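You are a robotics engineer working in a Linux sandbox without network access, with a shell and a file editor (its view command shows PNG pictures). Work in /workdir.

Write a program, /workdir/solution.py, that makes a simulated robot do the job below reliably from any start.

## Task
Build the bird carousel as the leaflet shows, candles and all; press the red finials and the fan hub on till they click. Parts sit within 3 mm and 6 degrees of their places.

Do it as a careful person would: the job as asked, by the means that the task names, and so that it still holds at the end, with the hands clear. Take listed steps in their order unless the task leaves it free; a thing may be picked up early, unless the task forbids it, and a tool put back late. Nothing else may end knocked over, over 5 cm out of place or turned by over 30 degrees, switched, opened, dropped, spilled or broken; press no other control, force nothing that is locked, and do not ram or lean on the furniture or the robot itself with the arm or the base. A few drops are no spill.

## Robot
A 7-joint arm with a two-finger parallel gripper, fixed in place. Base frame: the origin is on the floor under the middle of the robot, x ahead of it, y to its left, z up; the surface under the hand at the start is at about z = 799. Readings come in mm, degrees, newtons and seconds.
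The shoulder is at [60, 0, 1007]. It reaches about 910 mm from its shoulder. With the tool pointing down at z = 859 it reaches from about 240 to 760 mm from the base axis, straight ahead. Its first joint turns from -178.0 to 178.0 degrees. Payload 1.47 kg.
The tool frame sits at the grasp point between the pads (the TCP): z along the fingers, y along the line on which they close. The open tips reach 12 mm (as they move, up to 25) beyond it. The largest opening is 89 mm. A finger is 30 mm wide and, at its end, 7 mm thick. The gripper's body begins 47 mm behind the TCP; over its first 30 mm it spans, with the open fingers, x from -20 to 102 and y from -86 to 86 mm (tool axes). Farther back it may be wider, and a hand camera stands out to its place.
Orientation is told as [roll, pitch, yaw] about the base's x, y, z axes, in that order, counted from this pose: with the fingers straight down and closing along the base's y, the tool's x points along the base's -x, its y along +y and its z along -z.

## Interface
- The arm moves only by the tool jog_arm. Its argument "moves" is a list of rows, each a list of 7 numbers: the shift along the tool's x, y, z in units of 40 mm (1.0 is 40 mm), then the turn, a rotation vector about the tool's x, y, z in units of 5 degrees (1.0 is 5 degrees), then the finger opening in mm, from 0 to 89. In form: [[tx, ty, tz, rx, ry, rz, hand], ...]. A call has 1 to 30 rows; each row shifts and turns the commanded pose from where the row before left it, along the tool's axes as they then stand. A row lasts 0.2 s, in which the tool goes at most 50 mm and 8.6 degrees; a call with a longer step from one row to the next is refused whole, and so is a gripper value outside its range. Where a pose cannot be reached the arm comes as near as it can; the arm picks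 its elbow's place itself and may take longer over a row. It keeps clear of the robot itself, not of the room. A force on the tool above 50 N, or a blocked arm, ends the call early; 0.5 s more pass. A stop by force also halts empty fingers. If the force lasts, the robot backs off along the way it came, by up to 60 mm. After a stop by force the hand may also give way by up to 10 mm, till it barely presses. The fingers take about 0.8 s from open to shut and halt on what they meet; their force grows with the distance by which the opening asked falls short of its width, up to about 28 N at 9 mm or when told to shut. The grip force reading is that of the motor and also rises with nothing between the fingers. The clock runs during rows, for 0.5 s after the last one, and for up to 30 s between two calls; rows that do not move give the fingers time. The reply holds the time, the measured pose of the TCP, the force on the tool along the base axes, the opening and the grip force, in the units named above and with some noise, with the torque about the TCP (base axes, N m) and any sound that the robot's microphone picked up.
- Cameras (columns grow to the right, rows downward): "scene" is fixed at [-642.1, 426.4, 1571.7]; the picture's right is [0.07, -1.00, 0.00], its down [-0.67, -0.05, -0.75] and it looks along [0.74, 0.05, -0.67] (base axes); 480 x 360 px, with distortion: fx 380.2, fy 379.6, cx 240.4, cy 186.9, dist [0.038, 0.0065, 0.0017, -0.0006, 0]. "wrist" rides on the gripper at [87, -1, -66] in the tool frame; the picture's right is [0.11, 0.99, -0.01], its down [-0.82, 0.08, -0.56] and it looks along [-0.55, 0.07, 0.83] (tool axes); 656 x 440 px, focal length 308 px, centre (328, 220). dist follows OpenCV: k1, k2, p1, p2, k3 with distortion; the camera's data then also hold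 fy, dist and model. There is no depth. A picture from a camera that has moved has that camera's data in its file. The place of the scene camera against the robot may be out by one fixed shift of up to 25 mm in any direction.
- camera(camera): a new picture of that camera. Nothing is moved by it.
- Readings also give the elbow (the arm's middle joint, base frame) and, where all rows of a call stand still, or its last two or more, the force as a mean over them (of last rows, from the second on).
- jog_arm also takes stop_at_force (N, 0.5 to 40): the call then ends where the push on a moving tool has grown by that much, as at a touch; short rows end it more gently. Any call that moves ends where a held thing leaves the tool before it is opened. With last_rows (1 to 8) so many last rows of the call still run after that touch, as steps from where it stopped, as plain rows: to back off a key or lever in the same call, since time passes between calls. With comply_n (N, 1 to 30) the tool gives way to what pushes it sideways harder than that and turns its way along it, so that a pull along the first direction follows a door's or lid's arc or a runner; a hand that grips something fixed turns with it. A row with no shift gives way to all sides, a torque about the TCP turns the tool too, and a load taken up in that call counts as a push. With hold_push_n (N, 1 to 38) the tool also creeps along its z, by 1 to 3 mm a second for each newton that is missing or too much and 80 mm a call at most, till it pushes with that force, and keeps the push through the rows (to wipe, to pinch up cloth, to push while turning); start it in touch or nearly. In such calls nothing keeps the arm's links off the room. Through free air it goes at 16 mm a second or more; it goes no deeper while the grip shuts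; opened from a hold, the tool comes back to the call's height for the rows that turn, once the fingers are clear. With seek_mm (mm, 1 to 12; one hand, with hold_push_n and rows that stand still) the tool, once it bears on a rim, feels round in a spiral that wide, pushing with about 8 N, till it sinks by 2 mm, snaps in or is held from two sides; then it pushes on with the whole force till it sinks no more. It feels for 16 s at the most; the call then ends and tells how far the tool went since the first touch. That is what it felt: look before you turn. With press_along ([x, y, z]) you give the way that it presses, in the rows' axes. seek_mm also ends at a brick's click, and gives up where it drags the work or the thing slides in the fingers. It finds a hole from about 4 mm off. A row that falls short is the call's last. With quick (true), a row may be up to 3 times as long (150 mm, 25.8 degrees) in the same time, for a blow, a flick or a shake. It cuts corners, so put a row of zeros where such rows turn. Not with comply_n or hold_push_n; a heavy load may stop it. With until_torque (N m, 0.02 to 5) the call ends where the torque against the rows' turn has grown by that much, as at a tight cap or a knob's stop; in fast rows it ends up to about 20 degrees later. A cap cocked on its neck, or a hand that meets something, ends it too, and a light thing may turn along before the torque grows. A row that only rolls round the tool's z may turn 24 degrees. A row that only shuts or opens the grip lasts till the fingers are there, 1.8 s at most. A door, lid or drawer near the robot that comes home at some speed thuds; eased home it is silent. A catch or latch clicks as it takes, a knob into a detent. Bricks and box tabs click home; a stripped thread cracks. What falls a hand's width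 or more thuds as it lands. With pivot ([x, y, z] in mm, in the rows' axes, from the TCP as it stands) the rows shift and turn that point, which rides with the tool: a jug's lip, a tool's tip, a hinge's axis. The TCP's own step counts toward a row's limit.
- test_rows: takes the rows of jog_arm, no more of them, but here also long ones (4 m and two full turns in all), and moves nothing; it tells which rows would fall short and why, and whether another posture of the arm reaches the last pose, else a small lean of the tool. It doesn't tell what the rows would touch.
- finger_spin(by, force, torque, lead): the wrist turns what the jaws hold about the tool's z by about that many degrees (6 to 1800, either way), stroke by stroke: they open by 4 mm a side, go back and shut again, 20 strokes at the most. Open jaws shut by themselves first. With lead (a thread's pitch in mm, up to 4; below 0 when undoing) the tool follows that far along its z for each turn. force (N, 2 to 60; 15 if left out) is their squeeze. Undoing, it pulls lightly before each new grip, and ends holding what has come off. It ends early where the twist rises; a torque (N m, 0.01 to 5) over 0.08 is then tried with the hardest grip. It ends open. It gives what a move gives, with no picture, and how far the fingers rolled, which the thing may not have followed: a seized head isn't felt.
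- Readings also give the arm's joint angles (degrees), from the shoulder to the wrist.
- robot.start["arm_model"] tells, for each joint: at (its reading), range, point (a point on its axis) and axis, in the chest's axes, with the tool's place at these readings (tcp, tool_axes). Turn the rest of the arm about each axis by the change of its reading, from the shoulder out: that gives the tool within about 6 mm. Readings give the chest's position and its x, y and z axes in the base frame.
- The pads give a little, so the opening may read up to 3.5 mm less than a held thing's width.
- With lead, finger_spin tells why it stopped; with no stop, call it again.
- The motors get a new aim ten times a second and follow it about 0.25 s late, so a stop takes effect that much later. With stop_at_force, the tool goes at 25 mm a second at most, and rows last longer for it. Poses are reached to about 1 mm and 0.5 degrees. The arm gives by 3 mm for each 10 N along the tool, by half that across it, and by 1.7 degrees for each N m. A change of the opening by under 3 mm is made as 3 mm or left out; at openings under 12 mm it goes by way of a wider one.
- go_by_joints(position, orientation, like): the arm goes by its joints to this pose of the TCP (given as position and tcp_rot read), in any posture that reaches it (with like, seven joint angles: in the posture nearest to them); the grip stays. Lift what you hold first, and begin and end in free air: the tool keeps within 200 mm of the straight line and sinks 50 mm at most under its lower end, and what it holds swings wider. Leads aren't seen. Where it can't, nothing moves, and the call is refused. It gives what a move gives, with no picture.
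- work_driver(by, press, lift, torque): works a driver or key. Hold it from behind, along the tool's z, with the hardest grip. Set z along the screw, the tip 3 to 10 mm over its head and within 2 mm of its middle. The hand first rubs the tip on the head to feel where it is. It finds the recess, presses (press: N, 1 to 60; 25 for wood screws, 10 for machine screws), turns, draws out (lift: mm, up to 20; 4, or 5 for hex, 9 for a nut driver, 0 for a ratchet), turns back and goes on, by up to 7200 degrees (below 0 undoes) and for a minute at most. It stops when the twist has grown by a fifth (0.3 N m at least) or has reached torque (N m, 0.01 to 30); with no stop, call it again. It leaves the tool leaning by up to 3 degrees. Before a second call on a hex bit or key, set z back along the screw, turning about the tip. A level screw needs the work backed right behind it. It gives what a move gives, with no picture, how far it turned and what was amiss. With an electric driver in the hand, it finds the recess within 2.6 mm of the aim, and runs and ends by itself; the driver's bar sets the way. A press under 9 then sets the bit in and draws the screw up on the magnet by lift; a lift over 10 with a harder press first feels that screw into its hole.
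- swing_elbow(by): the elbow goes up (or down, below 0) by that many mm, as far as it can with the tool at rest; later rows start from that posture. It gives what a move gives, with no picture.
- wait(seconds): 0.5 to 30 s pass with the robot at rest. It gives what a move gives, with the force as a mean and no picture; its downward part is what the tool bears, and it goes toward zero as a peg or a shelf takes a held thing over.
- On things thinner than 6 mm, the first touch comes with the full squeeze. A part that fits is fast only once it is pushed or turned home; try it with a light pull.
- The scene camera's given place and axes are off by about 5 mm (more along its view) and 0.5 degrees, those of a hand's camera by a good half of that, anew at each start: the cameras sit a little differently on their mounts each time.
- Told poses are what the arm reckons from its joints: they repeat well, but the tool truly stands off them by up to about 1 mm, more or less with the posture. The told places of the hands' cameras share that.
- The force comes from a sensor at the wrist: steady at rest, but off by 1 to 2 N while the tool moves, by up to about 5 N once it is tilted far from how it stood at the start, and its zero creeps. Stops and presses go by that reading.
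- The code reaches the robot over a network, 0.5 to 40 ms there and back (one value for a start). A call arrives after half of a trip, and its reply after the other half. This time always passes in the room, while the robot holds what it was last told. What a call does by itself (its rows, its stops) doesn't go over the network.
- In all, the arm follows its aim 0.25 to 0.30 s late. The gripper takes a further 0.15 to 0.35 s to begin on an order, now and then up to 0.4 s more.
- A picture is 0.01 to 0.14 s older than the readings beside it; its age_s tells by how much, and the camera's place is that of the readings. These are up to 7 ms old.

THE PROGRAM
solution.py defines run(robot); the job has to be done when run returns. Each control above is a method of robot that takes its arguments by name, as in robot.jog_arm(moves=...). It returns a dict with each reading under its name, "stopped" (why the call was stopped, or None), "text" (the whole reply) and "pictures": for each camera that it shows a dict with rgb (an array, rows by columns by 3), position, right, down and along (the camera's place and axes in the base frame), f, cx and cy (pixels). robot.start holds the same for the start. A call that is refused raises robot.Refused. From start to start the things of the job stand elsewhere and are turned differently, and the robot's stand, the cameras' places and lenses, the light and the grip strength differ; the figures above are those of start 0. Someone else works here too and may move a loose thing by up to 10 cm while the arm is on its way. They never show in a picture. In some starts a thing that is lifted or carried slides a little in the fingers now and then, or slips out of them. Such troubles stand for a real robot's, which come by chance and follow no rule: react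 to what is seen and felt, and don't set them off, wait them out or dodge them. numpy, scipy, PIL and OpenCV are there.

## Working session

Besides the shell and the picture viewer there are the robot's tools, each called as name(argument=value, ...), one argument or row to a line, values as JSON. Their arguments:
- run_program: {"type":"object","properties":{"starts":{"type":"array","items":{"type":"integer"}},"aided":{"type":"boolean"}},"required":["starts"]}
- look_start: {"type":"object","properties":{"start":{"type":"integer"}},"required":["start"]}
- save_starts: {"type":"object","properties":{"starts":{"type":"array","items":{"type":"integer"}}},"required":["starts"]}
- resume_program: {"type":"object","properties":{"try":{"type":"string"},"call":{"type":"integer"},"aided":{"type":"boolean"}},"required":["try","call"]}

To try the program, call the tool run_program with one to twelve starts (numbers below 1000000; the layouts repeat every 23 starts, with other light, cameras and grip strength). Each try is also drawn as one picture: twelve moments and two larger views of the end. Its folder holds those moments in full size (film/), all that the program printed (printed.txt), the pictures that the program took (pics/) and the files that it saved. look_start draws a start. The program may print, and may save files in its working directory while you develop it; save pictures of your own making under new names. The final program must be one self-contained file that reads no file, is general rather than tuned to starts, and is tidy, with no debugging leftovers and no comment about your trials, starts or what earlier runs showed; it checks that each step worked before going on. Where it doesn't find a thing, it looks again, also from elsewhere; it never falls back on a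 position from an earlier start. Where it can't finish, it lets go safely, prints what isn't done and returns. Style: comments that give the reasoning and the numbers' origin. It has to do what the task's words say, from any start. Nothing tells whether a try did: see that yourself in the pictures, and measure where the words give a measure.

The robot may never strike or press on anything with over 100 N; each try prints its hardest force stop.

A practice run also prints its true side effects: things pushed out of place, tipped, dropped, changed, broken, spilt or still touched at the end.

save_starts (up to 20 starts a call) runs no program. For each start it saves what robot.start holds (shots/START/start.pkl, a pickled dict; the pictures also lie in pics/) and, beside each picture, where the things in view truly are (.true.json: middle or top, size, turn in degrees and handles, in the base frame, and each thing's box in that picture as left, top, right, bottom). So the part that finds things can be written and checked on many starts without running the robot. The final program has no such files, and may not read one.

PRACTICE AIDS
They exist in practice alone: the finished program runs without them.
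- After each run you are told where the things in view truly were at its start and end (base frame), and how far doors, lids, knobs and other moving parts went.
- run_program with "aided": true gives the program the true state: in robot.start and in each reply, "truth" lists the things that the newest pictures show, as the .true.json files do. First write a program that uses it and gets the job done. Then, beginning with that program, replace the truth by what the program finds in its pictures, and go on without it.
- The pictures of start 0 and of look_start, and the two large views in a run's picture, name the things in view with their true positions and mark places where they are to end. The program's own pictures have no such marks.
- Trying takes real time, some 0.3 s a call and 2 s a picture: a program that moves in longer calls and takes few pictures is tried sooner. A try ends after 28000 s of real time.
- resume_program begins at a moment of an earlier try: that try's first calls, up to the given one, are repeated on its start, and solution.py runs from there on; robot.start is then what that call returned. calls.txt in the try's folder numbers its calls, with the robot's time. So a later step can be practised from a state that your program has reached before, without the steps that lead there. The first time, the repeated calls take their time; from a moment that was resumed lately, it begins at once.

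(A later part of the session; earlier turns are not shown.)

```bash
cd /workdir && cat src/e_arm.py src/f_plan.py
```

```text
# ---------------------------------------------------------------------------------------------
# The arm
# ---------------------------------------------------------------------------------------------

FINGERS_DOWN = np.diag([-1.0, 1, -1])           # the tool's axes at roll, pitch and yaw 0


class Trouble(Exception):
    """A step did not work out; the caller looks again and decides how to go on."""


class Kinematics:
    """The arm's own model, for judging poses before going there."""

    def __init__(self, start):
        model, chest = start['arm_model'], pose(np.transpose(start['chest axes']), start['chest position'])
        self.zero, self.limits = np.array(model['at']), np.transpose(model['range'])
        self.points, self.axes = apply(chest, model['point']), unit(model['axis'] @ chest[:3, :3].T)
        self.crosses = np.cross(np.eye(3), self.axes[:, None])
        self.tool = chest @ frame(model['tool_axes'][2], model['tool_axes'][0], model['tcp'])
        self.shoulder = self.points[0]

    def forward(self, joints):
        """For rows of joint angles: the tool poses, a point on each joint's axis, and the axes."""
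        turned = np.radians(joints - self.zero)[..., None, None]
        chain = np.tile(np.eye(4), (len(joints), 7, 1, 1))
        chain[..., :3, :3] += np.sin(turned) * self.crosses + (1 - np.cos(turned)) * (self.crosses @ self.crosses)
        chain[..., :3, 3] = self.points - (chain[..., :3, :3] @ self.points[..., None])[..., 0]
        for j in range(1, 7):
            chain[:, j] = chain[:, j - 1] @ chain[:, j]
        points, axes = ((chain[..., :3, :3] @ v[..., None])[..., 0] for v in (self.points, self.axes))
        return chain[:, 6] @ self.tool, points + chain[..., :3, 3], axes

    def solve(self, tools, seeds):
        """Joint angles for each tool pose, and whether they reach it. The third joint keeps its seed."""
        tools, joints = np.asarray(tools), np.zeros((len(tools), 7)) + seeds
        for _ in range(30):
            now, points, axes = self.forward(joints)
            # Lengths are scaled by 300 mm, about one link, to weigh as much as radians.
            error = np.c_[(tools - now)[:, :3, 3] / 300,
                          Rotation.from_matrix(tools[:, :3, :3] @ now[:, :3, :3].swapaxes(1, 2)).as_rotvec()]
            J = np.concatenate([np.cross(axes, now[:, None, :3, 3] - points) / 300, axes], 2)
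            J[:, 2] = 0
            step = np.degrees(J @ np.linalg.solve(J.swapaxes(1, 2) @ J + 1e-3 * np.eye(6), error[..., None]))[..., 0]
            step *= 25 / np.maximum(np.abs(step).max(1, keepdims=True), 25)
            before, joints = joints, np.clip(joints + step, self.limits[0] + 6, self.limits[1] - 6)
            if np.abs(joints - before).max() < 0.05:
                break
        return joints, norm(error) < 0.004

    def strain(self, joints):
        """A cost for coming near a joint's limit, a straight elbow or a straight wrist."""
        spare = np.minimum(joints - self.limits[0], self.limits[1] - joints)
        near = np.concatenate([spare / 25, joints[..., 3:4] / 40, np.abs(joints[..., 5:6]) / 20], -1)
        return 4 * np.sum(np.clip(1 - near, 0, 1) ** 2, -1) + np.clip(np.abs(joints[..., 4]) - 90, 0, 90) / 90

    def follow(self, tools):
        """The easiest posture that reaches each of a few nearby poses: (cost, joints for each)."""
        facing = bearing(apply(tools[0], -250 * Z) - self.shoulder)
        seeds = [(facing, 0, 0, 100, 0, 70, roll) for roll in (-115, 0, 115)]
        firsts, reached = self.solve([tools[0]] * 3, seeds)
        best = np.inf, None
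        for first in np.unique(firsts[reached].round(), axis=0):
            joints, reached = self.solve(tools, first)
            if reached.all() and np.abs(joints - first).max() < 70 and self.strain(joints).max() < best[0]:
                best = self.strain(joints).max(), joints
        return best


class Arm:
    """The robot's controls, in terms of poses. `tool` is the measured pose, `aim` the commanded one."""

    def __init__(self, robot):
        self.robot, self.opening, self.clicks = robot, WIDE_OPEN, 0
        self.note(robot.start)
        self.aim, self.mount, self.pictures = self.tool, np.eye(4), 0
        self.picture()

    def note(self, reply):
        rotation = Rotation.from_euler('xyz', reply['tcp_rot'], degrees=True).as_matrix() @ FINGERS_DOWN
        self.tool, self.joints = pose(rotation, reply['position']), np.array(reply['joint angles'])
        self.gap, self.force = reply['finger_gap'], np.array(reply['ft_force'])
        self.clicks += any(sound in str(reply.get('heard')) for sound in ('click', 'snap'))
        return reply['stopped']

    def picture(self):
        """A picture of the hand camera. Its told place on the tool is kept as a running mean."""
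        picture = self.robot.camera(camera='wrist')['pictures']['wrist']
        self.pictures += 1
        self.mount = between(self.mount, inv(self.tool) @ told_camera(picture), 1 / self.pictures)
        return picture

    def jog(self, *path, step=30, rest=0, **options):
        """Move in straight lines through the poses, `step` mm a row. Returns why it stopped, if it did."""
        marks = [self.aim]
        for there in path:
            distance, degrees = apart(marks[-1], there)
            count = 1 + int(max(distance / step, degrees / 6))
            marks += [between(marks[-1], there, k / count) for k in range(1, count + 1)]
        marks += marks[-1:] * rest
        steps = [inv(a) @ b for a, b in zip(marks, marks[1:])]
        rows = [np.r_[T[:3, 3] / 40, np.degrees(rotvec(T)) / 5, self.opening].tolist() for T in steps]
        for k in range(0, len(rows), 30):
            stopped = self.note(self.robot.jog_arm(moves=rows[k:k + 30], **options))
            if stopped:
                self.aim = self.tool
                return stopped
        # Under load the tool stays behind its aim; without a load that means the pose was out of reach.
        self.aim = marks[-1] if max(apart(self.tool, marks[-1])) < 2 + norm(self.force) else self.tool
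        return None

    def move(self, *path, step=30):
        """Like jog, where nothing should be in the way; it ends at rest."""
        stopped = self.jog(*path, step=step, rest=1)
        if not stopped and max(apart(self.tool, path[-1])) > 2:
            self.aim = self.tool
            stopped = self.jog(path[-1], step=step, rest=1)
        if stopped or max(apart(self.tool, path[-1])) > 3:
            raise Trouble(stopped or 'the arm fell short of a pose')

    def swing_to(self, way, joints):
        """Go by the joints to the last pose of `way`; if the robot refuses that, pose by pose along it."""
        angles = Rotation.from_matrix(way[-1][:3, :3] @ FINGERS_DOWN).as_euler('xyz', degrees=True)
        try:
            stopped = self.note(self.robot.go_by_joints(position=way[-1][:3, 3].tolist(), orientation=angles.tolist(),
                                                        like=joints.tolist())) or self.jog(rest=1)
        except self.robot.Refused:
            return self.move(*way)
        self.aim = self.tool
        if stopped:
            raise Trouble(stopped)

    def line_up(self, tool, point):
        """Go to a pose so that `point` (in the tool frame) is within about 0.3 mm of its place.

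        The arm's aim moves in steps of 1 mm and 0.5 degrees, coarser than a peg's play; a step of
        lean about the TCP makes up for the fraction of a millimetre.
        """
        self.move(tool, step=8)
        target = apply(tool, point)
        for _ in range(2):
            if norm((target - apply(self.tool, point))[:2]) < 0.35:
                break
            options = []
            for a, b in itertools.product((-0.5, 0, 0.5), repeat=2):
                T = about(self.tool[:3, 3], turn(X, a) @ turn(Y, b)) @ self.tool
                miss = target - apply(T, point)
                options.append((norm((miss - miss.round())[:2]) + 0.15 * apart(T, tool)[1], shift(miss.round()) @ T))
            self.aim = self.tool        # so that the rows are those whole steps
            self.move(cheapest(options))

    def push(self, force, done):
        """Push straight down till done() or till the force is reached, then ease off. Returns done().

        The joints give like springs, which also swings the tool aside; each step takes that back.
        """
        start, idle = self.tool, self.force[2]

        def straight():
            return shift((self.tool - start)[2, 3] * Z) @ start

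        for _ in range(10 + force // 2):
            if done() or self.force[2] - idle > force:
                break
            if self.jog(shift(-2 * Z) @ straight() @ inv(self.tool) @ self.aim):
                break
            print('push', (self.tool - start)[:3, 3], self.force, self.clicks)
        self.jog(straight(), step=3)
        return done()

    def grip(self, opening):
        self.opening = float(np.clip(opening, 0, WIDE_OPEN))
        self.jog(rest=3)


# ---------------------------------------------------------------------------------------------
# Planning: which grasp, and which way, leave the hand enough room
# ---------------------------------------------------------------------------------------------

Pinch = collections.namedtuple('Pinch', 'point axis width depth cost roll', defaults=(0, 0))
Grasp = collections.namedtuple('Grasp', 'pose settled width cost')      # the tool on the part, before and after closing
Place = collections.namedtuple('Place', 'pose cost seat', defaults=(0, None))       # a pose for the part
Visit = collections.namedtuple('Visit', 'cost place opening stops joints')  # stops: there, behind it, above it
Plan = collections.namedtuple('Plan', 'cost grasp take give')

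# Where a part may be pinched; depth is how far the tips should reach past the point. A vane's stem
# may also be pinched askew: the pads roll it onto its nearer flats, or hold it across its diagonal.
PINCHES = {
    'turntable': [Pinch(146.5 * Z, Y, 5.9, 6), Pinch(115 * Z, Y, 5.9, 10, 1), Pinch(74 * Z, Y, 14.8, 10, 0.5)],
    'bird': [Pinch(X + 22 * Z, Y, 16.8, 9)],
    'candle': [Pinch(42 * Z, Y, 12.8, 12)],
    'pillar': [Pinch(98 * Z, Y, 15.8, 18), Pinch(75 * Z, Y, 15.8, 12, 0.5)],
    'bridge': [Pinch(24 * X + 8 * Z, Y, 22, 6), Pinch(38 * X + 8 * Z, Y, 22, 6, 1)],
    'finial': [Pinch(10 * Z, Y, 18.6, 7)],
    'hub': [Pinch(11 * Z, Y, 48, 8)],
    'vane': [Pinch(STEM + 3.85 * Z, Y, 9.7, 8), Pinch(3 * X + 10 * Z, Y, 9.7, 8, 3)]
    + [Pinch(STEM + x * X, Z, 12.3, 4, 0.5) for x in (6.5, 8.5, 10.5)]
    + [Pinch(STEM + x * X, apply(turn(X, roll), Y), stem_width(roll), 5, 3 + 2 * (x < 0), settled - roll)
       for roll, settled, x in ((-20, 0, 0), (18, 0, 0), (35, 0, 0), (35, 0, -12), (52, 52, 1), (70, 90, 8))]}
# Further pinches, good only for turning a part over: beak to tail, top to underside, or by the peg.
TURNING_PINCHES = {
    'bird': [Pinch(0.6 * X + 31 * Z, unit((43, 0, 8)), 43.8, 6, 1)],
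    'bridge': [Pinch(5.5 * Z + y * Y, Z, 11, 6, 1) for y in (-7, 7)],
    'vane': [Pinch(-10 * Z, X, 5.6, 6)]}
# The turns about its z that leave a part the same to the fingers.
ROUND = range(0, 360, 15)
SAME_TO_HOLD = {'bird': (0,), 'bridge': (0, 180), 'vane': (0,)}

# Clearances at which the hand's boxes (plate, rib, knuckle, links, camera, housing, housing, wrist)
# and a carried part are comfortable. The farther from the tips, the less exactly they are known.
COMFORT = np.array([3.5, 4, 7, 9, 12, 14, 20, 25, 12])
TOO_TIGHT = 0.2         # share of those clearances below which a pose is ruled out
BACK_OFF = 65           # the hand looks at a part from this far behind the grasp
LIFT = 45               # clears the pegs of the rack and the board three times over


@functools.cache
def grasps_for(kind, shape, scale, turning):
    """Every way of laying the pads over the pinch points that keeps the rest of the hand off the part."""
    grasps = []
    for point, axis, width, depth, cost, roll in PINCHES[kind] + TURNING_PINCHES.get(kind, []) * turning:
        # Less than 3 mm inside a pad's edge, a rounded part is squeezed out.
        for side, pitch, deep, along in itertools.product((1, -1), ROUND, {depth, (depth + 3) / 2, 3}, range(-12, 13, 6)):
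            z = apply(turn(axis, pitch), np.cross(axis, X if axis[0] == 0 else Y))
            T = frame(z, np.cross(side * axis, z), point * scale) @ shift((along, 0, deep - tip_reach(width * scale)))
            if Room(shape.points, -np.inf).spare(T, width * scale + 1.2) > 0.1:
                blind = kind == 'vane' and T[0, 0] > 0      # the fingers hide the peg from the camera
                grasps.append(Grasp(T, about(point * scale, turn(X, roll)) @ T, width * scale,
                                    cost + 3.5 * (1 - deep / depth) ** 2 + (along / 10) ** 2 + 3 * blind))
    return grasps


def lean_cost(lean):
    """An upright hand is the most exact and has the most room; one that points upward is of no use here."""
    return np.where(lean < 93, (lean / 50) ** 2, np.inf)


def squeeze(spare):
    """The cost of having only this share of the comfortable clearances."""
    return np.where(spare > TOO_TIGHT, 1.2 / np.clip(spare, TOO_TIGHT, 1.5) - 0.8, np.inf)


class Room:
    """The table and a cloud of points that the hand must keep clear of."""

    def __init__(self, points, table):
        self.points, self.table = points, table

    def near(self, point, radius):
        return Room(self.points[norm(self.points - point) < radius], self.table)

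    def heights(self, tools, low, high):
        """How far each box in the tool frame stays above the table, for one tool pose or many."""
        up = tools[..., 2, :3].copy()
        up[..., 1] = -np.abs(up[..., 1])        # the boxes stand for whichever finger is lower
        return up @ (low + high).T / 2 - np.abs(up) @ (high - low).T / 2 + tools[..., 2, 3:] - self.table

    def spare(self, tool, opening, load=None):
        """The hand's least clearance as a share of what is comfortable; `load` is a box in the tool frame."""
        low, high = hand_boxes(opening, load)
        gaps = self.heights(tool, low, high)
        if gaps.min() > 0:
            x, y, z = np.float32(apply(inv(tool), self.points).T)
            y = np.abs(y)       # the hand is the same on both sides

            def outside(a, b):
                return np.max([a[0] - x, x - b[0], a[1] - y, y - b[1], a[2] - z, z - b[2]], 0)

            close = outside(low.min(0), high.max(0)) < 45
            x, y, z = x[close], y[close], z[close]
            gaps = np.minimum(gaps, outside(low.T[..., None], high.T[..., None]).min(1, initial=np.inf))
        return np.min(gaps / COMFORT[:len(gaps)])

    def tightness(self, tools, opening):
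        """A cost for the tightest of these poses; infinite if the hand would touch something."""
        least = 1.5
        for tool in tools:
            least = min(least, self.spare(tool, opening))
            if least < TOO_TIGHT:
                break
        return squeeze(least)

    def clears_arm(self, links):
        """Whether the forearm and the wrist (at most 55 mm from their centre lines) stay clear."""
        spine = np.vstack([*np.linspace(links[:, 3], links[:, 4], 8), links[:, 6]])
        high = self.points[self.points[:, 2] > spine[:, 2].min() - 70]
        return spine[:, 2].min() > self.table + 75 and not np.any(cKDTree(spine).query(high)[0] < 70)


class Planner:
    """Weighs poses of the hand; `shunned` lists tool poses at which something has gone wrong."""

    def __init__(self, kinematics, room, shunned):
        self.kinematics, self.room, self.shunned = kinematics, room, shunned

    def options(self, on_part, width, places):
        """The hundred cheapest (cost with the table's nearness, cost without, place, tool pose)."""
        tools = np.array([place.pose for place in places]) @ on_part
        costs = lean_cost(angle(tools[:, :3, 2], -Z)) + [place.cost for place in places]
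        costs += 3 * tools[:, 2, 1] ** 2 * (places[0].seat is None)     # a loose part may tip on the lower finger
        for other in self.shunned:
            unlike = angle(tools[:, :3, 2], other[:3, 2]) + np.abs(wrap(angle(tools[:, :3, 1], other[:3, 1]), 180))
            costs += 6 * (norm((tools - other)[:, :3, 3]) < 30) * np.exp(-(unlike / 25) ** 2)
        least = costs + squeeze(np.min(self.room.heights(tools, *hand_boxes(width + 4)) / COMFORT[:-1], 1))
        return [(least[k], costs[k], places[k], tools[k]) for k in np.argsort(least)[:100] if least[k] < np.inf]

    def visit(self, options, openings, rise, limit=np.inf):
        """The best of the options, or None. The hand must be free both along its fingers and up by `rise`."""
        ranked = []
        for least, cost, place, tool in options:
            if least >= limit:
                break
            if cost + self.room.tightness([tool], openings[0]) >= limit:
                continue
            room = self.room.near(apply(tool, -150 * Z), 300)
            way = [tool @ shift(-back * Z) for back in (0, 15, 35, BACK_OFF)]
            tight = room.tightness(way + [shift(up * Z) @ tool for up in (20, LIFT, rise)], openings[0])
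            if cost + tight < limit:
                # Wider jaws forgive more, so take the widest that costs little room.
                opening = max(o for o in openings if o == openings[0] or room.tightness(way, o) < tight + 0.3)
                stops = [tool, way[-1], shift(rise * Z) @ tool]
                ranked.append(Visit(cost + tight + 0.3 * (opening == openings[0]), place, opening, stops, None))
        best = None
        for option in sorted(ranked, key=lambda visit: visit.cost):
            if option.cost >= limit:
                break
            strain, joints = self.kinematics.follow(option.stops)
            if option.cost + strain < limit and self.room.clears_arm(self.kinematics.forward(joints)[1]):
                best = option._replace(cost=option.cost + strain, joints=joints)
                limit = best.cost - 0.2
        return best

    def to_give(self, on_part, width, places, rise, limit=np.inf):
        return self.visit(self.options(on_part, width, places), width + np.array([4, 8]), rise, limit)

    def plan(self, grasps, starts, goals, rise):
        """A good Plan for bringing a part from one of the starts to one of the goals, or None."""
        downs = np.array([-start.pose[2, :3] for start in starts])
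        leans = angle(np.array([grasp.pose[:3, 2] for grasp in grasps])[:, None], downs).min(1)
        costs = lean_cost(leans) + [grasp.cost for grasp in grasps]
        best, limit = None, 40
        for least, grasp in sorted(zip(costs, grasps), key=lambda entry: entry[0]):
            if least >= limit:
                break
            takes = self.options(grasp.pose, grasp.width, starts)
            gives = takes and self.options(grasp.settled, grasp.width, goals)
            take = gives and self.visit(takes, grasp.width + np.array([5, 10, 18]), LIFT, limit - grasp.cost - gives[0][0])
            give = take and self.to_give(grasp.settled, grasp.width, goals, rise, limit - grasp.cost - take.cost)
            if give:
                best = Plan(grasp.cost + take.cost + give.cost, grasp, take, give)
                limit = 0.85 * best.cost - 0.2      # only a clearly better plan is worth more search
        return best

    def raised(self, tool, joints, level):
        """The pose above `tool` at the given height, drawn towards the robot if need be, and its joints."""
        inward = unit((self.kinematics.shoulder - tool[:3, 3]) * (1, 1, 0))
        up = max(level - tool[2, 3], 0)
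        tools = [shift(up * (Z + pull * inward)) @ tool for pull in (0, 0.3, 0.6, 1, -0.5)]
        solved, reached = self.kinematics.solve(tools, joints)
        strain = np.where(reached, self.kinematics.strain(solved), np.inf) + np.arange(5)
        return (tools[strain.argmin()], solved[strain.argmin()]) if reached.any() else (tool, joints)

    def route(self, start, end, opening, load):
        """The lowest clear way between two (tool, joints): straight up, across by the joints, straight down."""
        high = Room(self.room.points + 25 * Z, self.room.table + 25)
        load = load or ((-15, -opening / 2, -47), (15, opening / 2, 25))    # nothing may pass between the fingers
        for level in self.room.table + np.arange(100, 501, 40):
            (first, a), (last, b) = self.raised(*start, level), self.raised(*end, level)
            joints = np.linspace(a, b, 3 + int(np.max(np.abs(b - a) / (2, 2, 3, 2, 4, 4, 8))))
            tools, links, _ = self.kinematics.forward(joints)
            ramps = [between(*ramp, t) for ramp in ((start[0], first), (end[0], last)) for t in (0.3, 0.5, 0.75)]
            if (all(high.spare(tool, opening, load) > 1.2 for tool in tools) and self.room.clears_arm(links)
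                    and all(self.room.spare(tool, opening) > 0.1 for tool in ramps)):
                # go_by_joints refuses a way that strays far from the straight line, so long arcs are split.
                sag = min(first[2, 3], last[2, 3]) - tools[:, 2, 3].min()
                pieces = 1 + int(max(np.abs(b - a)[:6].max() / 75, sag / 35))
                tools[-1] = last
                return first, [(tools[k], joints[k[-1]]) for k in np.array_split(np.arange(1, len(joints)), pieces)]
        raise Trouble('there is no clear way for the arm')
```

```bash
cd /workdir && cat src/g_bench.py
```

```text
# ---------------------------------------------------------------------------------------------
# The bench: what is where, and moving about and looking without touching anything
# ---------------------------------------------------------------------------------------------

PARTS = {'turntable': 1, 'bird': 2, 'candle': 4, 'pillar': 2, 'bridge': 1, 'finial': 2, 'hub': 1, 'vane': 6}
TOLD_TABLE = 799        # from the robot's description; the true height is within 10 mm of it
RECOGNISED = 0.42       # real parts match on 45 to 90 % of their contour, look-alikes on under 40 %
# How far a part may be off in its seat, by the play of its pegs and the arm's own error of about
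# half a millimetre: (mm sideways, mm up, degrees of lean, degrees of turn).
PLAY = {'base': (0.7, 0.4, 0.05, 0.4), 'turntable': (0.5, 0.3, 1, 4), 'bird': (0.5, 0.3, 0.5, 4),
        'candle': (0.4, 0.3, 1, 0), 'pillar': (0.4, 0.3, 0.3, 0), 'bridge': (0.7, 0.4, 0.2, 0.5),
        'finial': (0.7, 0.4, 0.3, 0), 'hub': (1.2, 0.4, 0.4, 4), 'vane': (0.5, 0.4, 4, 3)}
# (radius, bearing) from the shoulder of overlapping views from above, covering the arm's side of the table.
SURVEY = [(400, b) for b in (-5, 20, 45, 70, 95)] + [(600, b) for b in (85, 66, 47, 28, 9, -10)] + [(520, -26)]


class Bench:
    def __init__(self, robot):
        self.arm, self.kinematics = Arm(robot), Kinematics(robot.start)
        self.mount_error, self.table, self.scale = np.eye(4), TOLD_TABLE, 1.0
        self.shapes, self.bodies, self.built, self.clutter = {}, [], [], np.zeros((0, 3))
        self.base = self.edge = self.held = None
        self.hold = self.first_hold = None      # the held part's pose in the tool frame, now and when it was taken
        self.overview, self.shunned = [], []
        self.gone = []          # (kind, place) of parts that were last seen there
        self.stale = False      # whether something has turned out not to be as the overview shows
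        self.column = self.kinematics.shoulder + Shape([lathe([(65, -250), (65, 60)])]).skin(15)[0]

    def all_of(self, kind):
        return [body for body in self.bodies if body.kind == kind]

    def loose(self, kind):
        return [body for body in self.all_of(kind) if body not in self.built]

    def besides(self, *parts):
        return [body for body in self.bodies if body not in (*parts, self.held)]

    def on_table(self, point):
        return np.array([point[0], point[1], self.table])

    def planner(self, *ignored):
        points = [self.clutter, self.column] + [body.points for body in self.besides(*ignored)]
        return Planner(self.kinematics, Room(np.vstack(points), self.table), self.shunned)

    def look(self):
        picture = self.arm.picture()
        tool = told_camera(picture) @ inv(self.arm.mount)
        return View(picture, tool, self.arm.gap, self.mount_error, self.held and self.held.moved(tool @ self.hold))

    def aiming(self, target, distance, side, lean):
        """The tool pose that centres a target, with the camera on the given side (a bearing) of the hand.

        At a `lean` of 0 the fingers point straight down, at 33 the camera does.
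        """
        T = turn(Z, side + 180) @ pose(FINGERS_DOWN) @ turn(Y, lean) @ pose(self.arm.mount[:3, :3])
        return shift(target - distance * T[:3, 2]) @ T @ inv(self.arm.mount)

    def load(self):
        """The box round the held part, in the tool frame."""
        if self.held is None:
            return None
        corners = apply(self.hold, self.held.shape.corners)
        corners = np.vstack([corners, corners * (1, -1, 1)])
        return corners.min(0), corners.max(0)

    def travel(self, tool, joints):
        arm = self.arm
        first, stops = self.planner().route((arm.tool, arm.joints), (tool, joints), max(arm.opening, arm.gap), self.load())
        if apart(arm.tool, first)[0] > 2:
            arm.move(first)
        for stop in stops:
            arm.swing_to(*stop)
        arm.move(tool)

    def back_away(self):
        """Draw the hand out of a tight spot, upward or along its fingers, whichever has more room."""
        arm, room = self.arm, self.planner().room
        if room.spare(arm.tool, arm.gap) < 2:
            ways = [shift(LIFT * Z) @ arm.tool] + [arm.tool @ shift(-BACK_OFF * Z)] * (self.held is None)
            arm.jog(max(ways, key=lambda T: sum(min(room.spare(between(arm.tool, T, t), arm.gap), 1) for t in (0.2, 0.5, 1))),
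                    step=5, stop_at_force=15)

    def look_at(self, target, distance, sides, leans):
        """A picture from the handiest of the given directions that leaves room, or None."""
        planner, options = self.planner(), []
        for side, lean in itertools.product(sides, leans):
            tool = self.aiming(target, distance, side, lean)
            if planner.room.spare(tool, self.arm.opening, self.load()) > 1.5:
                strain, joints = self.kinematics.follow([tool])
                if strain < 1.5:
                    options.append((strain + np.abs(joints[0] - self.arm.joints).max() / 100, (tool, joints[0])))
        if not options:
            return None
        self.travel(*cheapest(options))
        return self.look()

    def come_to(self, tool, joints):
        """Go to a pose by way of one beside it; the two pictures together tell depth."""
        room, options = self.planner().room, []
        for offset in ((0, 70, -25), (0, -70, -25), (0, 80, -70), (0, -80, -70), (-60, 0, -50), (0, 0, -50)):
            beside = tool @ shift(offset)
            (solved,), (reached,) = self.kinematics.solve([beside], joints)
            spare = min(room.spare(between(tool, beside, t), self.arm.opening, self.load()) for t in (0.3, 0.6, 1))
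            if reached and spare > 0.8 and np.abs(solved - joints).max() < 50:
                options.append((self.kinematics.strain(solved) + len(options) / 4 - beside[2, 3] / 200, (beside, solved)))
        if not options:
            self.travel(tool, joints)
            return [self.look()]
        self.travel(*cheapest(options))
        first = self.look()
        self.arm.move(tool)
        return [first, self.look()]

    def overlook(self):
        """Picture the whole table from 400 mm up, where the fingers clear all that stands on it."""
        arm, foot = self.arm, self.on_table(self.kinematics.shoulder)
        arm.move(self.planner().raised(arm.tool, arm.joints, self.table + 330)[0])
        arm.opening, self.overview = WIDE_OPEN, []
        for radius, side in SURVEY:
            tool = frame(-Z, heading(side + 90), foot + radius * heading(side) + 400 * Z) @ turn(Z, 180) @ inv(arm.mount)
            if not self.overview:
                arm.swing_to([tool], self.kinematics.follow([tool])[1][0])
            arm.move(tool, step=45)
            self.overview.append(self.look())
        return self.atlas()

    def atlas(self):
        return Atlas(self.overview, self.on_table(self.kinematics.shoulder) + 380 * heading(40), 600)

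    def calibrate(self, T, scale, views):
        T, self.scale, self.mount_error, match = calibrate(T, scale, views)
        if match < 0.3:
            raise Trouble('the base was not found')
        self.table = T[2, 3]
        self.shapes = {kind: Shape(solids, self.scale) for kind, solids in SOLIDS.items()}
        self.base = Body('base', self.shapes['base'], T)
        self.bodies, self.built = [self.base], [self.base]
        for view in self.overview + views:
            view.correct(self.mount_error)
        self.edge = find_table_edge(self.overview, T[:3, 3], self.on_table(self.kinematics.shoulder))

    def survey(self):
        """Find the base, calibrate the camera on it, then find the parts and the clutter."""
        atlas = self.overlook()
        T, scale = find_base(self.overview, atlas.middle, 400)
        views = nearest_views(self.overview, T[:3, 3], 6)
        self.calibrate(T, scale, views)
        # The camera's place on the hand shows only when the hand turns and leans about a fixed thing.
        self.clutter = find_clutter(self.overview, self.edge, self.bodies)
        self.add_found(('turntable', 'candle', 'pillar'))
        facing, views = bearing(T[:3, 3] - self.kinematics.shoulder), views[:3]
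        for side, lean in ((-130, 0), (-85, -15), (-45, 15), (0, -20), (45, 15), (85, -15), (130, 0)):
            for distance in (185, 230, 280):
                view = self.look_at(self.base.middle, distance, [facing + side], (lean,))
                if view:
                    views.append(view)
                    break
        self.calibrate(self.base.pose, self.scale, views)
        self.find_loose()

    def survey_again(self):
        """Keep what is still in its place, and find the rest afresh."""
        atlas = self.overlook()
        if not self.refit(self.base, nearest_views(self.overview, self.base.middle, 5)):
            self.find_base_again(atlas)
        self.bodies = [body for body in self.bodies
                       if body in self.built or self.refit(body, nearest_views(self.overview, body.middle, 4))]
        self.find_loose()
        self.stale = False

    def find_base_again(self, atlas):
        near = Atlas(atlas.views, self.on_table(self.base.middle), 130)
        before, views = self.base.pose, nearest_views(atlas.views, self.base.middle, 5)
        for _, body in search('base', self.base.shape, USUAL_RESTS['base'], 2, near, []):
            # The base looks the same turned half round; it will have turned the lesser way.
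            self.carry(self.base, cheapest([(apart(T, before)[1], T) for T in (body.pose, body.pose @ turn(Z, 180))]))
            if self.refit(self.base, views):
                return
        self.carry(self.base, before)
        raise Trouble('the base was not found')

    def add_found(self, kinds):
        whole = self.atlas()
        for kind in kinds:
            # Planks and furniture look much like the boards, so these are sought round what stands in them.
            lead = {'pillar': ('candle',), 'rack': ('candle', 'pillar'), 'board': ('vane',)}.get(kind, ())
            places = [body.pose[:3, 3] for name in lead for body in self.loose(name) if body.pose[2, 2] > 0.99]
            atlas = Atlas(self.overview, self.on_table(np.mean(places, 0)), 110) if places else whole
            # The boards' edges are soft and much hidden, but there is no look-alike under their parts.
            enough = 0.25 if places and kind not in PARTS else RECOGNISED
            self.bodies += [body for score, body in self.candidates(kind, USUAL_RESTS[kind], self.missing(kind), atlas)
                            if score > enough]

    def missing(self, kind):
        return PARTS.get(kind, 1) - len(self.all_of(kind))

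    def candidates(self, kind, rests, count, atlas):
        """Like search, leaving out places at which a closer look has shown no such part."""
        empty = [place for other, place in self.gone if other == kind]
        found = search(kind, self.shapes[kind], rests, count + len(empty), atlas, self.bodies) if count else []
        return [(score, body) for score, body in found if all(norm(body.middle - place) > 5 for place in empty)][:count]

    def find_loose(self):
        self.add_found((*PARTS, 'rack', 'board'))
        self.clutter = find_clutter(self.overview, self.edge, self.bodies)

    def lose(self, part):
        self.bodies, self.built = self.besides(part), [body for body in self.built if body is not part]
        self.gone.append((part.kind, part.middle))

    def hunt(self, kind):
        """Look closely for a missing part: where it was last seen, then wherever the overview hints at one."""
        last = [place for other, place in self.gone if other == kind][-1:]
        if any(self.find_near(kind, place, 120) for place in last):
            return
        if not any(self.find_near(kind, hint.middle, 40) for _, hint in self.candidates(kind, all_rests(kind), 3, self.atlas())):
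            self.stale = True
            raise Trouble(f'a {kind} was not found')

    def find_near(self, kind, place, radius):
        """Look down on a patch from three sides for a part that lies there in any way; add it if it is there."""
        place = self.on_table(place)
        views = [self.look_at(place + 60 * heading(side), 210 + radius / 2, range(0, 360, 30), (33, 10))
                 for side in (0, 120, 240)]
        atlas = Atlas([view for view in views if view] or self.overview, place, radius)
        for score, body in search(kind, self.shapes[kind], all_rests(kind), 1, atlas, self.bodies):
            if score > RECOGNISED:
                self.bodies.append(body)
                self.clutter = self.clutter[cKDTree(body.points).query(self.clutter)[0] > 20]
                return body
        return None

    def look_afresh(self, part, radius):
        """Forget how a part lies, and find it again from close by."""
        self.lose(part)
        found = self.find_near(part.kind, part.middle, radius)
        if found is None:
            self.stale = True
            raise Trouble(f'a {part.kind} is not where it was')
        self.gone.pop()
        return found

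    def refit(self, body, views):
        """Correct a body's pose from close-ups. Returns whether it is still there."""
        yaw = 0 if body.kind in ('candle', 'pillar', 'finial') and body.pose[2, 2] > 0.9 else 8
        lean, rise = PLAY.get(body.kind, PLAY['base'])[2], 3 if body.kind == 'vane' else 0.3
        freedoms = [((4, rise, lean, yaw), shift(body.middle))]
        if body in self.built:
            freedoms.insert(0, (PLAY[body.kind], body.pose))
        for (side, rise, lean, yaw), axes in freedoms:
            T, match = fit(body, views, self.besides(body), (side, side, rise, lean, lean, yaw), axes,
                           (4 + side, 4, 3, 2, 1.3, 1, 1))
            if match > RECOGNISED:
                self.carry(body, T)
                return True
        return False

    def confirm(self, body, views):
        """Refit a body; it has to be there in the newest view too, for it may be moved at any time."""
        if not (self.refit(body, views) and fit(body, views[-1:], self.besides(body), [0.5] * 6, reaches=(2, 1))[1] > 0.25):
            self.stale = True
            if body not in self.built:
                self.lose(body)
            raise Trouble(f'a {body.kind} is not where it was')

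    def carry(self, body, T):
        """Move a body to pose T, and all that is built on it along with it."""
        for other in self.built:
            if other.parent is body:
                self.carry(other, T @ inv(body.pose) @ other.pose)
        body.pose = T

    def find_pins(self, turntable, views):
        """Turn the turntable's pose so that its pins lie on the two opposite spots that differ most from the disc."""
        circle = apply(turntable.pose, [apply(turn(Z, a), PINS[0] + (PIN_TOP - 4) * Z) * self.scale for a in range(360)])
        spindle = Body('spindle', Shape([lathe([(10, 0), (10, 90), (6, SPINDLE_TOP + 4)])], self.scale), turntable.pose)
        odd = np.zeros(360)
        for view in views:
            colours, clear = sample(view.lab, view.project(circle)[None])[0], view.shows(circle)
            for body in self.besides(turntable) + view.in_front + [spindle]:
                clear &= ~body.hides(view.eye, circle)
            clear = ndimage.minimum_filter(clear, 9, mode='wrap')
            odd += np.minimum(norm(colours - ndimage.median_filter(colours, (45, 1), mode='wrap')), 20) * clear
        yaw = np.argmax(ndimage.gaussian_filter(odd[:180] + odd[180:], 3, mode='wrap'))
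        turntable.pose = turntable.pose @ turn(Z, wrap(yaw, 180))

    def find_spin(self, turntable, views):
        """Follow the turntable, which spins at a touch, by the birds and vanes that ride on it."""
        riders = [body for body in self.built if body.kind in ('bird', 'vane')]
        if not riders:
            return self.find_pins(turntable, views)

        def match(yaw):
            motion = turntable.pose @ turn(Z, yaw) @ inv(turntable.pose)
            return np.mean([sweep(body.moved(motion @ body.pose), views, lattice(1.1, 1)).max() for body in riders])

        near = max(range(-12, 13, 2), key=match)
        far = max(range(-180, 180, 4), key=match)
        return self.carry(turntable, turntable.pose @ turn(Z, far if match(far) > match(near) + 0.1 else near))

    def refit_carousel(self, views):
        seen = self.refit(self.base, views)
        for body in self.built:
            if body.kind == 'turntable':
                self.find_spin(body, views)
        return seen

    def ways_to_sit(self, part, tool):
        """(Axes in the pads' plane, the rolls about their x that the finger gap allows) for the held part."""
        across = tool[:3, 1] @ part.pose[:3, :3]
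        if part.kind != 'vane' or abs(across[0]) > 0.5:
            return tool @ shift(15 * Z), [0]
        axes = frame(np.cross(part.pose[:3, 0], tool[:3, 1]), part.pose[:3, 0], apply(part.pose, STEM * self.scale))
        rolls = np.arange(0, 180, 3)
        misfit = np.abs(stem_width(rolls) * self.scale + 0.3 - self.arm.gap)     # the gap reads 0.3 mm wide
        return axes, wrap(bearing(across[1:]) - rolls[misfit < misfit.min() + 0.45], 180)

    def refit_held(self, view):
        """See how the part sits in the fingers: it can slide and swivel in the plane of the pads."""
        part = self.held.moved(view.tool @ self.first_hold)
        pads, rolls = self.ways_to_sit(part, view.tool)
        view.in_front.pop()
        T, match = fit(part, [view], self.besides(), (0.4, 0.7, 0.3, 0.3, 0.7, 0.5), pads)
        slides, guesses = lattice(12, 1)[:, [0, 2, 1]] @ pads[:3, :3].T, [(0, part.pose)]
        for roll, swivel in itertools.product([roll for roll in rolls if abs(roll) < 55], range(-24, 25, 3)):
            turned = part.moved(pads @ turn(Y, swivel) @ turn(X, roll) @ inv(pads) @ part.pose)
            costs = norm(slides) / 150 + abs(swivel) / 300 - sweep(turned, [view], slides)
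            guesses.append((costs.min(), shift(slides[costs.argmin()]) @ turned.pose))
        for _, guess in sorted(guesses, key=lambda entry: entry[0])[:3]:
            slid, better = fit(part, [view], self.besides(), (1, 0.7, 2, 0.3 + np.ptp(rolls), 5, 0.5), pads,
                               (6, 4, 3, 2, 1.3, 1, 1), guess)
            # Depth shows poorly in one picture, so only a shift in the picture counts as a slide.
            pixels = norm(view.project(part.moved(slid).points) - view.project(part.moved(T).points)).max()
            if better > match + 0.03 and pixels > 4:
                T, match = slid, better
                self.first_hold = inv(view.tool) @ T
                print('SLID')
        self.hold = inv(view.tool) @ T
        view.in_front.append(self.held.moved(T))
        return match
```

```bash
cd /workdir && cat src/h_job.py
```

```text
# ---------------------------------------------------------------------------------------------
# The job
# ---------------------------------------------------------------------------------------------

# For each kind: what it goes on, its places there, and how far it slides from the first touch to home.
BRIDGE_SEAT = SOCKET_TOP - PILLAR_FOOT + PILLAR_SHOULDER
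SEATS = {
    'turntable': ('base', [shift(PLATE_TOP * Z)], SOCKET_TOP - PLATE_TOP),
    'bird': ('turntable', [shift(at + DISC_TOP * Z) @ turn(Z, bearing(at) + 90) for at in PINS], PIN_TOP - DISC_TOP),
    'candle': ('base', [shift(at + PLATE_TOP * Z) for at in CUPS], SOCKET_TOP - PLATE_TOP),
    'pillar': ('base', [shift(at + (SOCKET_TOP - PILLAR_FOOT) * Z) for at in SOCKETS], PILLAR_FOOT),
    'bridge': ('base', [shift(BRIDGE_SEAT * Z)], PLATE_TOP + SPINDLE_TOP - BRIDGE_SEAT),
    'finial': ('bridge', [shift(at + BRIDGE_TOP * Z) for at in SOCKETS], PILLAR_TOP - PILLAR_SHOULDER - BRIDGE_TOP),
    'hub': ('turntable', [shift(COLLAR_TOP * Z)], SPINDLE_TOP - COLLAR_TOP),
    'vane': ('hub', [turn(Z, 60 * k) @ shift((HUB_HOLE, 0, HUB_TOP)) for k in range(6)], VANE_PEG)}
CLICKING = ('finial', 'hub')
# Where to try for a hole that is not where it was seen: rings a peg's play apart.
FEELING = [0 * X] * 2 + [heading(a) for a in range(0, 360, 60)] + [2 * heading(a) for a in range(0, 360, 36)]


class Job(Bench):
    # ----- Choosing

    def seats(self, kind, exact=True):
        """The places in the carousel that are still free for a kind, in every turn that will do."""
        on, seats, _ = SEATS[kind]
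        taken = [body.pose[:3, 3] for body in self.built if body.kind == kind]
        places = []
        for parent, seat, yaw in itertools.product(self.built, seats, SAME_TO_HOLD.get(kind, ROUND)):
            seat = pose(seat[:3, :3], seat[:3, 3] * self.scale) @ turn(Z, yaw)
            if parent.kind == on and all(norm((parent.pose @ seat)[:3, 3] - point) > 8 for point in taken):
                # Turntable and hub spin freely, but if the hand can, they go on as the leaflet draws them.
                unlike = exact and yaw % {'turntable': 180, 'hub': 60}.get(kind, 1) > 0
                places.append(Place(parent.pose @ seat, 5 * unlike, (parent, seat)))
        return places

    def entry(self, kind):
        return SEATS[kind][2] * self.scale

    def free_spot(self, part):
        """The place on the table with the most room for a leaning hand."""
        foot = self.on_table(self.kinematics.shoulder)
        spots = foot + lattice(600, 20)
        spots = spots[(apply(inv(self.edge), spots)[:, 0] > 90) & np.any([view.shows(spots) for view in self.overview], 0)]
        points = self.planner(part).room.points[::5]
        return max(spots, key=lambda spot: np.min(norm((points - spot)[:, :2]) - 0.6 * (points[:, 2] - self.table))
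                   - abs(norm(spot - foot) - 470) / 8)

    def lay_bys(self, part):
        return self.ways_to_lay(part, tuple(self.free_spot(part)))

    @functools.cache
    def ways_to_lay(self, part, spot):
        """Poses at a spot to let go of a part in; each costs as much as going on from how it will then lie."""
        alike = SAME_TO_HOLD.get(part.kind, ROUND)
        downs = np.array([apply(turn(Z, yaw) @ turn(Y, tilt), Z) for tilt in range(2, 180, 8)
                          for yaw in np.arange(0, 1 if alike is ROUND else 360 / len(alike), 8 / heading(tilt)[1])])
        ends, falls = part.shape.topple(downs)
        rests = np.argmax(angle(ends[:, None], ends) < 22, 1)

        @functools.cache
        def onward(rest, yaw):
            T = set_down(part.shape, turn(Z, yaw) @ inv(frame(-ends[rest], (1, 2, 3))), spot)
            plan = self.plan_from(part, T, self.seats(part.kind, False))
            return T, min(plan.cost, 20) if plan else 20 + angle(ends[rest], -Z) / 10

        places = []
        for (down, rest, fall), yaw in itertools.product(zip(downs, rests, falls), range(0, 360, 45)):
            # The fingers jog it as they open, so it is judged by the worst that a few degrees can do.
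            cost = fall / 2 + max(onward(other, yaw)[1] for other in set(rests[angle(downs, down) < 12]))
            T = set_down(part.shape, onward(rest, yaw)[0] @ swing(down, ends[rest]), spot)
            places += [Place(T @ turn(Z, same), cost) for same in alike]
        least = min(place.cost for place in places)
        return [Place(place.pose, place.cost - least) for place in places]

    def plan_from(self, part, T, goals):
        starts = [Place(T @ turn(Z, yaw)) for yaw in SAME_TO_HOLD.get(part.kind, ROUND)]
        grasps = grasps_for(part.kind, part.shape, self.scale, goals[0].seat is None)
        return self.planner(part).plan(grasps, starts, goals, self.entry(part.kind) + 35)

    def plan(self, part):
        """A plan to bring the part to its place or, if it lies too awkwardly for that, to turn it over."""
        plan = self.plan_from(part, part.pose, self.seats(part.kind, False))
        if plan is None and self.plan_from(part, part.pose, [Place(part.pose)]):
            plan = self.plan_from(part, part.pose, self.lay_bys(part))
        return plan

    def choose(self, kind):
        """The part of a kind to take next and its plan, which is None if no part can be got at."""
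        def covered(part):
            points = part.points
            others = np.vstack([body.points for body in self.besides(part) if body.kind in PARTS])
            distance, k = cKDTree(points[:, :2]).query(others[:, :2])
            return np.any((distance < 1) & (others[:, 2] > points[k, 2]))

        # What lies askew has few grasps, so it goes first, while the carousel still has the most room.
        options = []
        for part in sorted(self.loose(kind), key=lambda body: (covered(body), round(body.pose[2, 2], 1))):
            if kind == 'vane' and part.pose[2, 2] < 0.995:
                # From high up, a vane on its back can pass for one the right way up.
                part = self.look_afresh(part, 30)
            plan = self.plan(part)
            if plan:
                options.append((plan.cost, (part, plan)))
                if plan.cost < 3 or part.pose[2, 2] < 0.995:
                    break
        return cheapest(options) if options else (part, None)

    # ----- Handling

    def take(self, part, plan):
        arm, visit = self.arm, plan.take
        arm.opening, on_part = visit.opening, inv(part.pose) @ visit.stops[0]
        views = self.come_to(visit.stops[1], visit.joints[1])
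        self.confirm(part, views)
        tool = part.pose @ on_part
        if part.kind == 'turntable':
            self.find_pins(part, views)
        self.shunned.append(tool)
        if arm.jog(tool, step=5, stop_at_force=6):
            raise Trouble(f'the hand met something on its way to a {part.kind}')
        arm.grip(plan.grasp.width - 16)         # the full squeeze comes at 9 mm under the width
        print('took', part.kind, 'gap', arm.gap, 'width %.1f' % plan.grasp.width, 'off', (inv(tool) @ arm.tool)[:3, 3])
        # A vane's stem gets up to 6.5 mm narrower as it rolls.
        if not -(7.5 if part.kind == 'vane' else 2.5) < arm.gap - plan.grasp.width < 2.5 or arm.gap < 3:
            arm.grip(visit.opening)
            raise Trouble(f'the fingers did not close on a {part.kind} as they should')
        self.shunned.pop()
        # Closing, the pads centre the part between them, but do not move it along them.
        self.held = part
        self.hold = self.first_hold = shift((inv(arm.tool) @ tool)[:3, 3] * (1, 0, 1)) @ inv(tool) @ part.pose
        arm.move(shift(LIFT * Z) @ arm.aim, step=8)
        if self.refit_held(self.look()) < 0.25:
            arm.jog(tool, step=5, stop_at_force=3)
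            self.let_go(visit.opening)
            self.look_afresh(part, 60)
            raise Trouble(f'a {part.kind} did not sit in the fingers as it should')

    def let_go(self, opening):
        arm, part = self.arm, self.held
        part.pose, self.held = arm.tool @ self.hold, None
        arm.grip(opening)
        arm.move(arm.aim @ shift(-BACK_OFF * Z), step=10)

    def visit_with_held(self, places, rise):
        return self.planner().to_give(inv(self.hold), self.arm.gap, places, rise)

    def set_aside(self):
        """Put the held part down on free table, and see how it has come to rest."""
        arm, part = self.arm, self.held
        visit = self.visit_with_held(self.lay_bys(part), LIFT)
        if visit is None:
            raise Trouble(f'there is no room to put a {part.kind} down')
        self.travel(visit.stops[2], visit.joints[2])
        arm.move(shift(8 * Z) @ visit.stops[0])
        arm.jog(visit.stops[0], step=1.2, stop_at_force=2)
        self.let_go(visit.opening)
        self.look_afresh(part, 60)

    def draw_clear(self, part):
        """Lay the shut fingertips on a part that lies too close to something, and draw it away."""
        arm, planner = self.arm, self.planner(part)
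        touch = apply(part.pose, (55 * X + 6.2 * Z) * self.scale) if part.kind == 'vane' else part.middle
        touch[2] = part.points[norm((part.points - touch)[:, :2]) < 12, 2].max()
        others, points = cKDTree(planner.room.points), part.points[::4]

        def crowding(way):
            return sum(np.mean(1 / (others.query(points + t * way)[0] + 2) ** 2) for t in (0.15, 0.4, 0.7, 1))

        for way in sorted((35 * heading(a) for a in range(0, 360, 20)), key=crowding)[:5]:
            # The hand needs room all along its way, so the things round it are smeared the other way.
            planner.room = Room(np.vstack([others.data - t * way for t in (0, 0.5, 1)]), self.table)
            places = [Place(shift(touch + 3 * Z) @ turn(Z, yaw) @ turn(axis, lean)) for yaw in ROUND
                      for axis, lean in ((X, 0), (X, 20), (X, -20), (Y, -15))]
            visit = planner.to_give(frame(-Z, X, tip_reach(0) * Z), 0, places, LIFT)
            if visit and apply(inv(self.edge), part.middle + way)[0] > 45:
                arm.opening = 0
                self.confirm(part, self.come_to(visit.stops[2], visit.joints[2]))
                arm.move(shift(10 * Z) @ visit.stops[0], step=8)
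                arm.jog(shift(-8 * Z) @ visit.stops[0], step=1.2, stop_at_force=2)
                arm.jog(shift(-Z) @ arm.tool, shift(way - Z) @ arm.tool, step=3, stop_at_force=10)
                arm.move(shift(LIFT * Z) @ arm.tool, step=8)
                self.look_afresh(part, 70)
                return
        self.stale = True
        raise Trouble(f'the hand cannot get at a {part.kind}')

    def short_of(self, goal):
        """How far the held part still is above a pose."""
        return (self.arm.tool @ self.hold - goal)[2, 3]

    def lower(self, aim, entry, force, enough):
        """Feel the held part into its hole; it begins to enter `entry` mm above the pose that aim() sees."""
        arm, goal = self.arm, aim([])
        for attempt, offset in enumerate(FEELING):
            arm.line_up(shift(offset) @ goal @ shift((entry + 3) * Z) @ inv(self.hold),
                        apply(self.hold, self.held.shape.low[2] * Z))
            tip = lambda: apply(arm.tool @ self.hold, self.held.shape.low[2] * Z) - apply(goal, self.held.shape.low[2] * Z)
            e0 = tip()
            stopped = arm.jog(shift(-(self.short_of(goal) + (force - 3) / 3) * Z) @ arm.aim, step=1.2, stop_at_force=force)
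            print('lower', self.held.kind, attempt, offset[:2], 'before', e0, 'after', tip(), 'entry %.1f' % entry, bool(stopped))
            if self.slipped():
                raise Trouble(f'a {self.held.kind} slipped out of the fingers')
            if self.short_of(goal) < enough:
                return goal
            arm.move(shift(round(entry + 3 - self.short_of(goal)) * Z) @ arm.aim)
            if attempt % 7 == 0:
                view = self.look()
                self.refit_held(view)
                goal = aim([view])
        raise Trouble(f'a {self.held.kind} did not find its hole')

    def slipped(self):
        return self.held is not None and self.arm.gap < self.arm.opening + 3

    def give(self):
        """Put the held part into a free place of its kind. Returns False if this grasp does not allow it."""
        arm, part = self.arm, self.held
        entry = self.entry(part.kind)
        for _ in range(4):
            visit = self.visit_with_held(self.seats(part.kind), entry + 35)
            if visit is None:
                return False
            parent, seat = visit.place.seat
            views = self.come_to(visit.stops[2], visit.joints[2])
            self.refit_held(views[-1])
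            self.refit_carousel(views)

            def aim(more):
                self.confirm(parent, views + more)
                return parent.pose @ seat

            if max(apart(aim([]) @ inv(self.hold), visit.stops[0])) < 5:
                break
        if part.kind == 'bridge':
            for body in self.all_of('turntable') + self.all_of('pillar'):
                self.refit(body, views)
            tops = [apply(body.pose, PILLAR_TOP * self.scale * Z) for body in self.all_of('pillar')]
            tip = apply(self.all_of('turntable')[0].pose, (SPINDLE_TOP - 6) * self.scale * Z)
            goal = parent.pose @ seat
            print('bridge', tip - goal[:3, 3], np.mean(tops, 0) - goal[:3, 3], wrap(bearing(tops[0] - tops[1]) - bearing(goal[:3, 0]), 180), norm(tops[0] - tops[1]) / self.scale)
            self.lower(lambda more: shift((tip - goal[:3, 3]) * (1, 1, 0) + 24 * self.scale * Z) @ goal, entry - 24 * self.scale, 3, 2)
            entry = 20 * self.scale
        clicks = arm.clicks
        goal = self.lower(aim, entry, 3 if part.kind in ('bird', 'vane') else 7, entry - 3.5)
        if part.kind in CLICKING:
            home = arm.push(25, lambda: arm.clicks > clicks)
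        else:
            home = arm.push(12, lambda: self.short_of(goal) < 1.2)
        print('short', self.short_of(goal), home)
        self.let_go(visit.opening)
        part.pose, part.parent, part.seat = goal, parent, seat
        self.built.append(part)
        self.check_seated(part)
        if part.kind in CLICKING and not home:
            self.press(part)
        return True

    def seated(self, part):
        """Whether a part is believed to be within the task's 3 mm and 6 degrees, with a margin for the camera."""
        off = inv(part.parent.pose @ part.seat) @ part.pose
        degrees = apart(off, np.eye(4))[1] if part.kind in SAME_TO_HOLD else angle(off[:3, 2], Z)
        print('seated', part.kind, off[:3, 3], np.degrees(rotvec(off)))
        return norm(off[:3, 3]) < 2.5 and degrees < 5.5

    def check_seated(self, part):
        """See that a part is in its place, from here or else from other sides; if not, it counts as loose again."""
        views, facing = [self.look()], bearing(part.middle - self.kinematics.shoulder)
        for side in (-90, 90, 0, None):
            self.refit_carousel(views)
            self.refit(part.parent, views)
            seen = self.refit(part, views)
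            if seen and self.seated(part):
                return
            if side is not None:
                views += filter(None, [self.look_at(part.middle, 220, facing + side + np.array([-30, 0, 30]), (-20, 0, 20))])
        self.built.remove(part)
        if not seen:
            self.lose(part)
        raise Trouble(f'a {part.kind} did not stay in its place')

    def press(self, part):
        """Press a part home with the shut fingertips, till it clicks."""
        arm, clicks = self.arm, self.arm.clicks
        tips = frame(-Z, X, (part.shape.high[2] + tip_reach(0)) * Z)
        visit = self.planner(part).to_give(tips, 0, [Place(part.pose @ turn(Z, yaw)) for yaw in ROUND], LIFT)
        arm.opening = 0
        views = self.come_to(visit.stops[2], visit.joints[2])
        self.refit(part, views)
        arm.move(shift(12 * Z) @ visit.stops[0])
        arm.jog(shift(-5 * Z) @ visit.stops[0], step=1.5, stop_at_force=3)
        print('press touch', (arm.tool - visit.stops[0])[:3, 3])
        arm.push(40, lambda: arm.clicks > clicks)
        print('press end', (arm.tool - visit.stops[0])[:3, 3])
        arm.move(visit.stops[2])
        self.refit(part, [self.look()])

    # ----- The whole job

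    def to_do(self, kind):
        return PARTS[kind] - sum(body.kind == kind for body in self.built)

    def advance(self, kind):
        """Do the next thing that is needed for a kind, from whatever state the last one has left."""
        if self.slipped():
            part, self.held = self.held, None
            part.pose, self.stale = self.arm.tool @ self.hold, True
            self.lose(part)
        self.back_away()
        if self.base is None:
            self.survey()
        elif self.held:
            self.set_aside()
        elif self.stale:
            self.survey_again()
        elif self.missing(kind):
            self.hunt(kind)
        else:
            part, plan = self.choose(kind)
            if plan is None:
                self.draw_clear(part)
            else:
                self.take(part, plan)
                if plan.give.place.seat:
                    self.give()

    def build(self):
        for kind in PARTS:
            for _ in range(3 * PARTS[kind] + 10):
                if self.to_do(kind):
                    try:
                        self.advance(kind)
                    except Trouble as trouble:
                        print(f'Looking again: {trouble}.')
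            if self.to_do(kind):
                return
```

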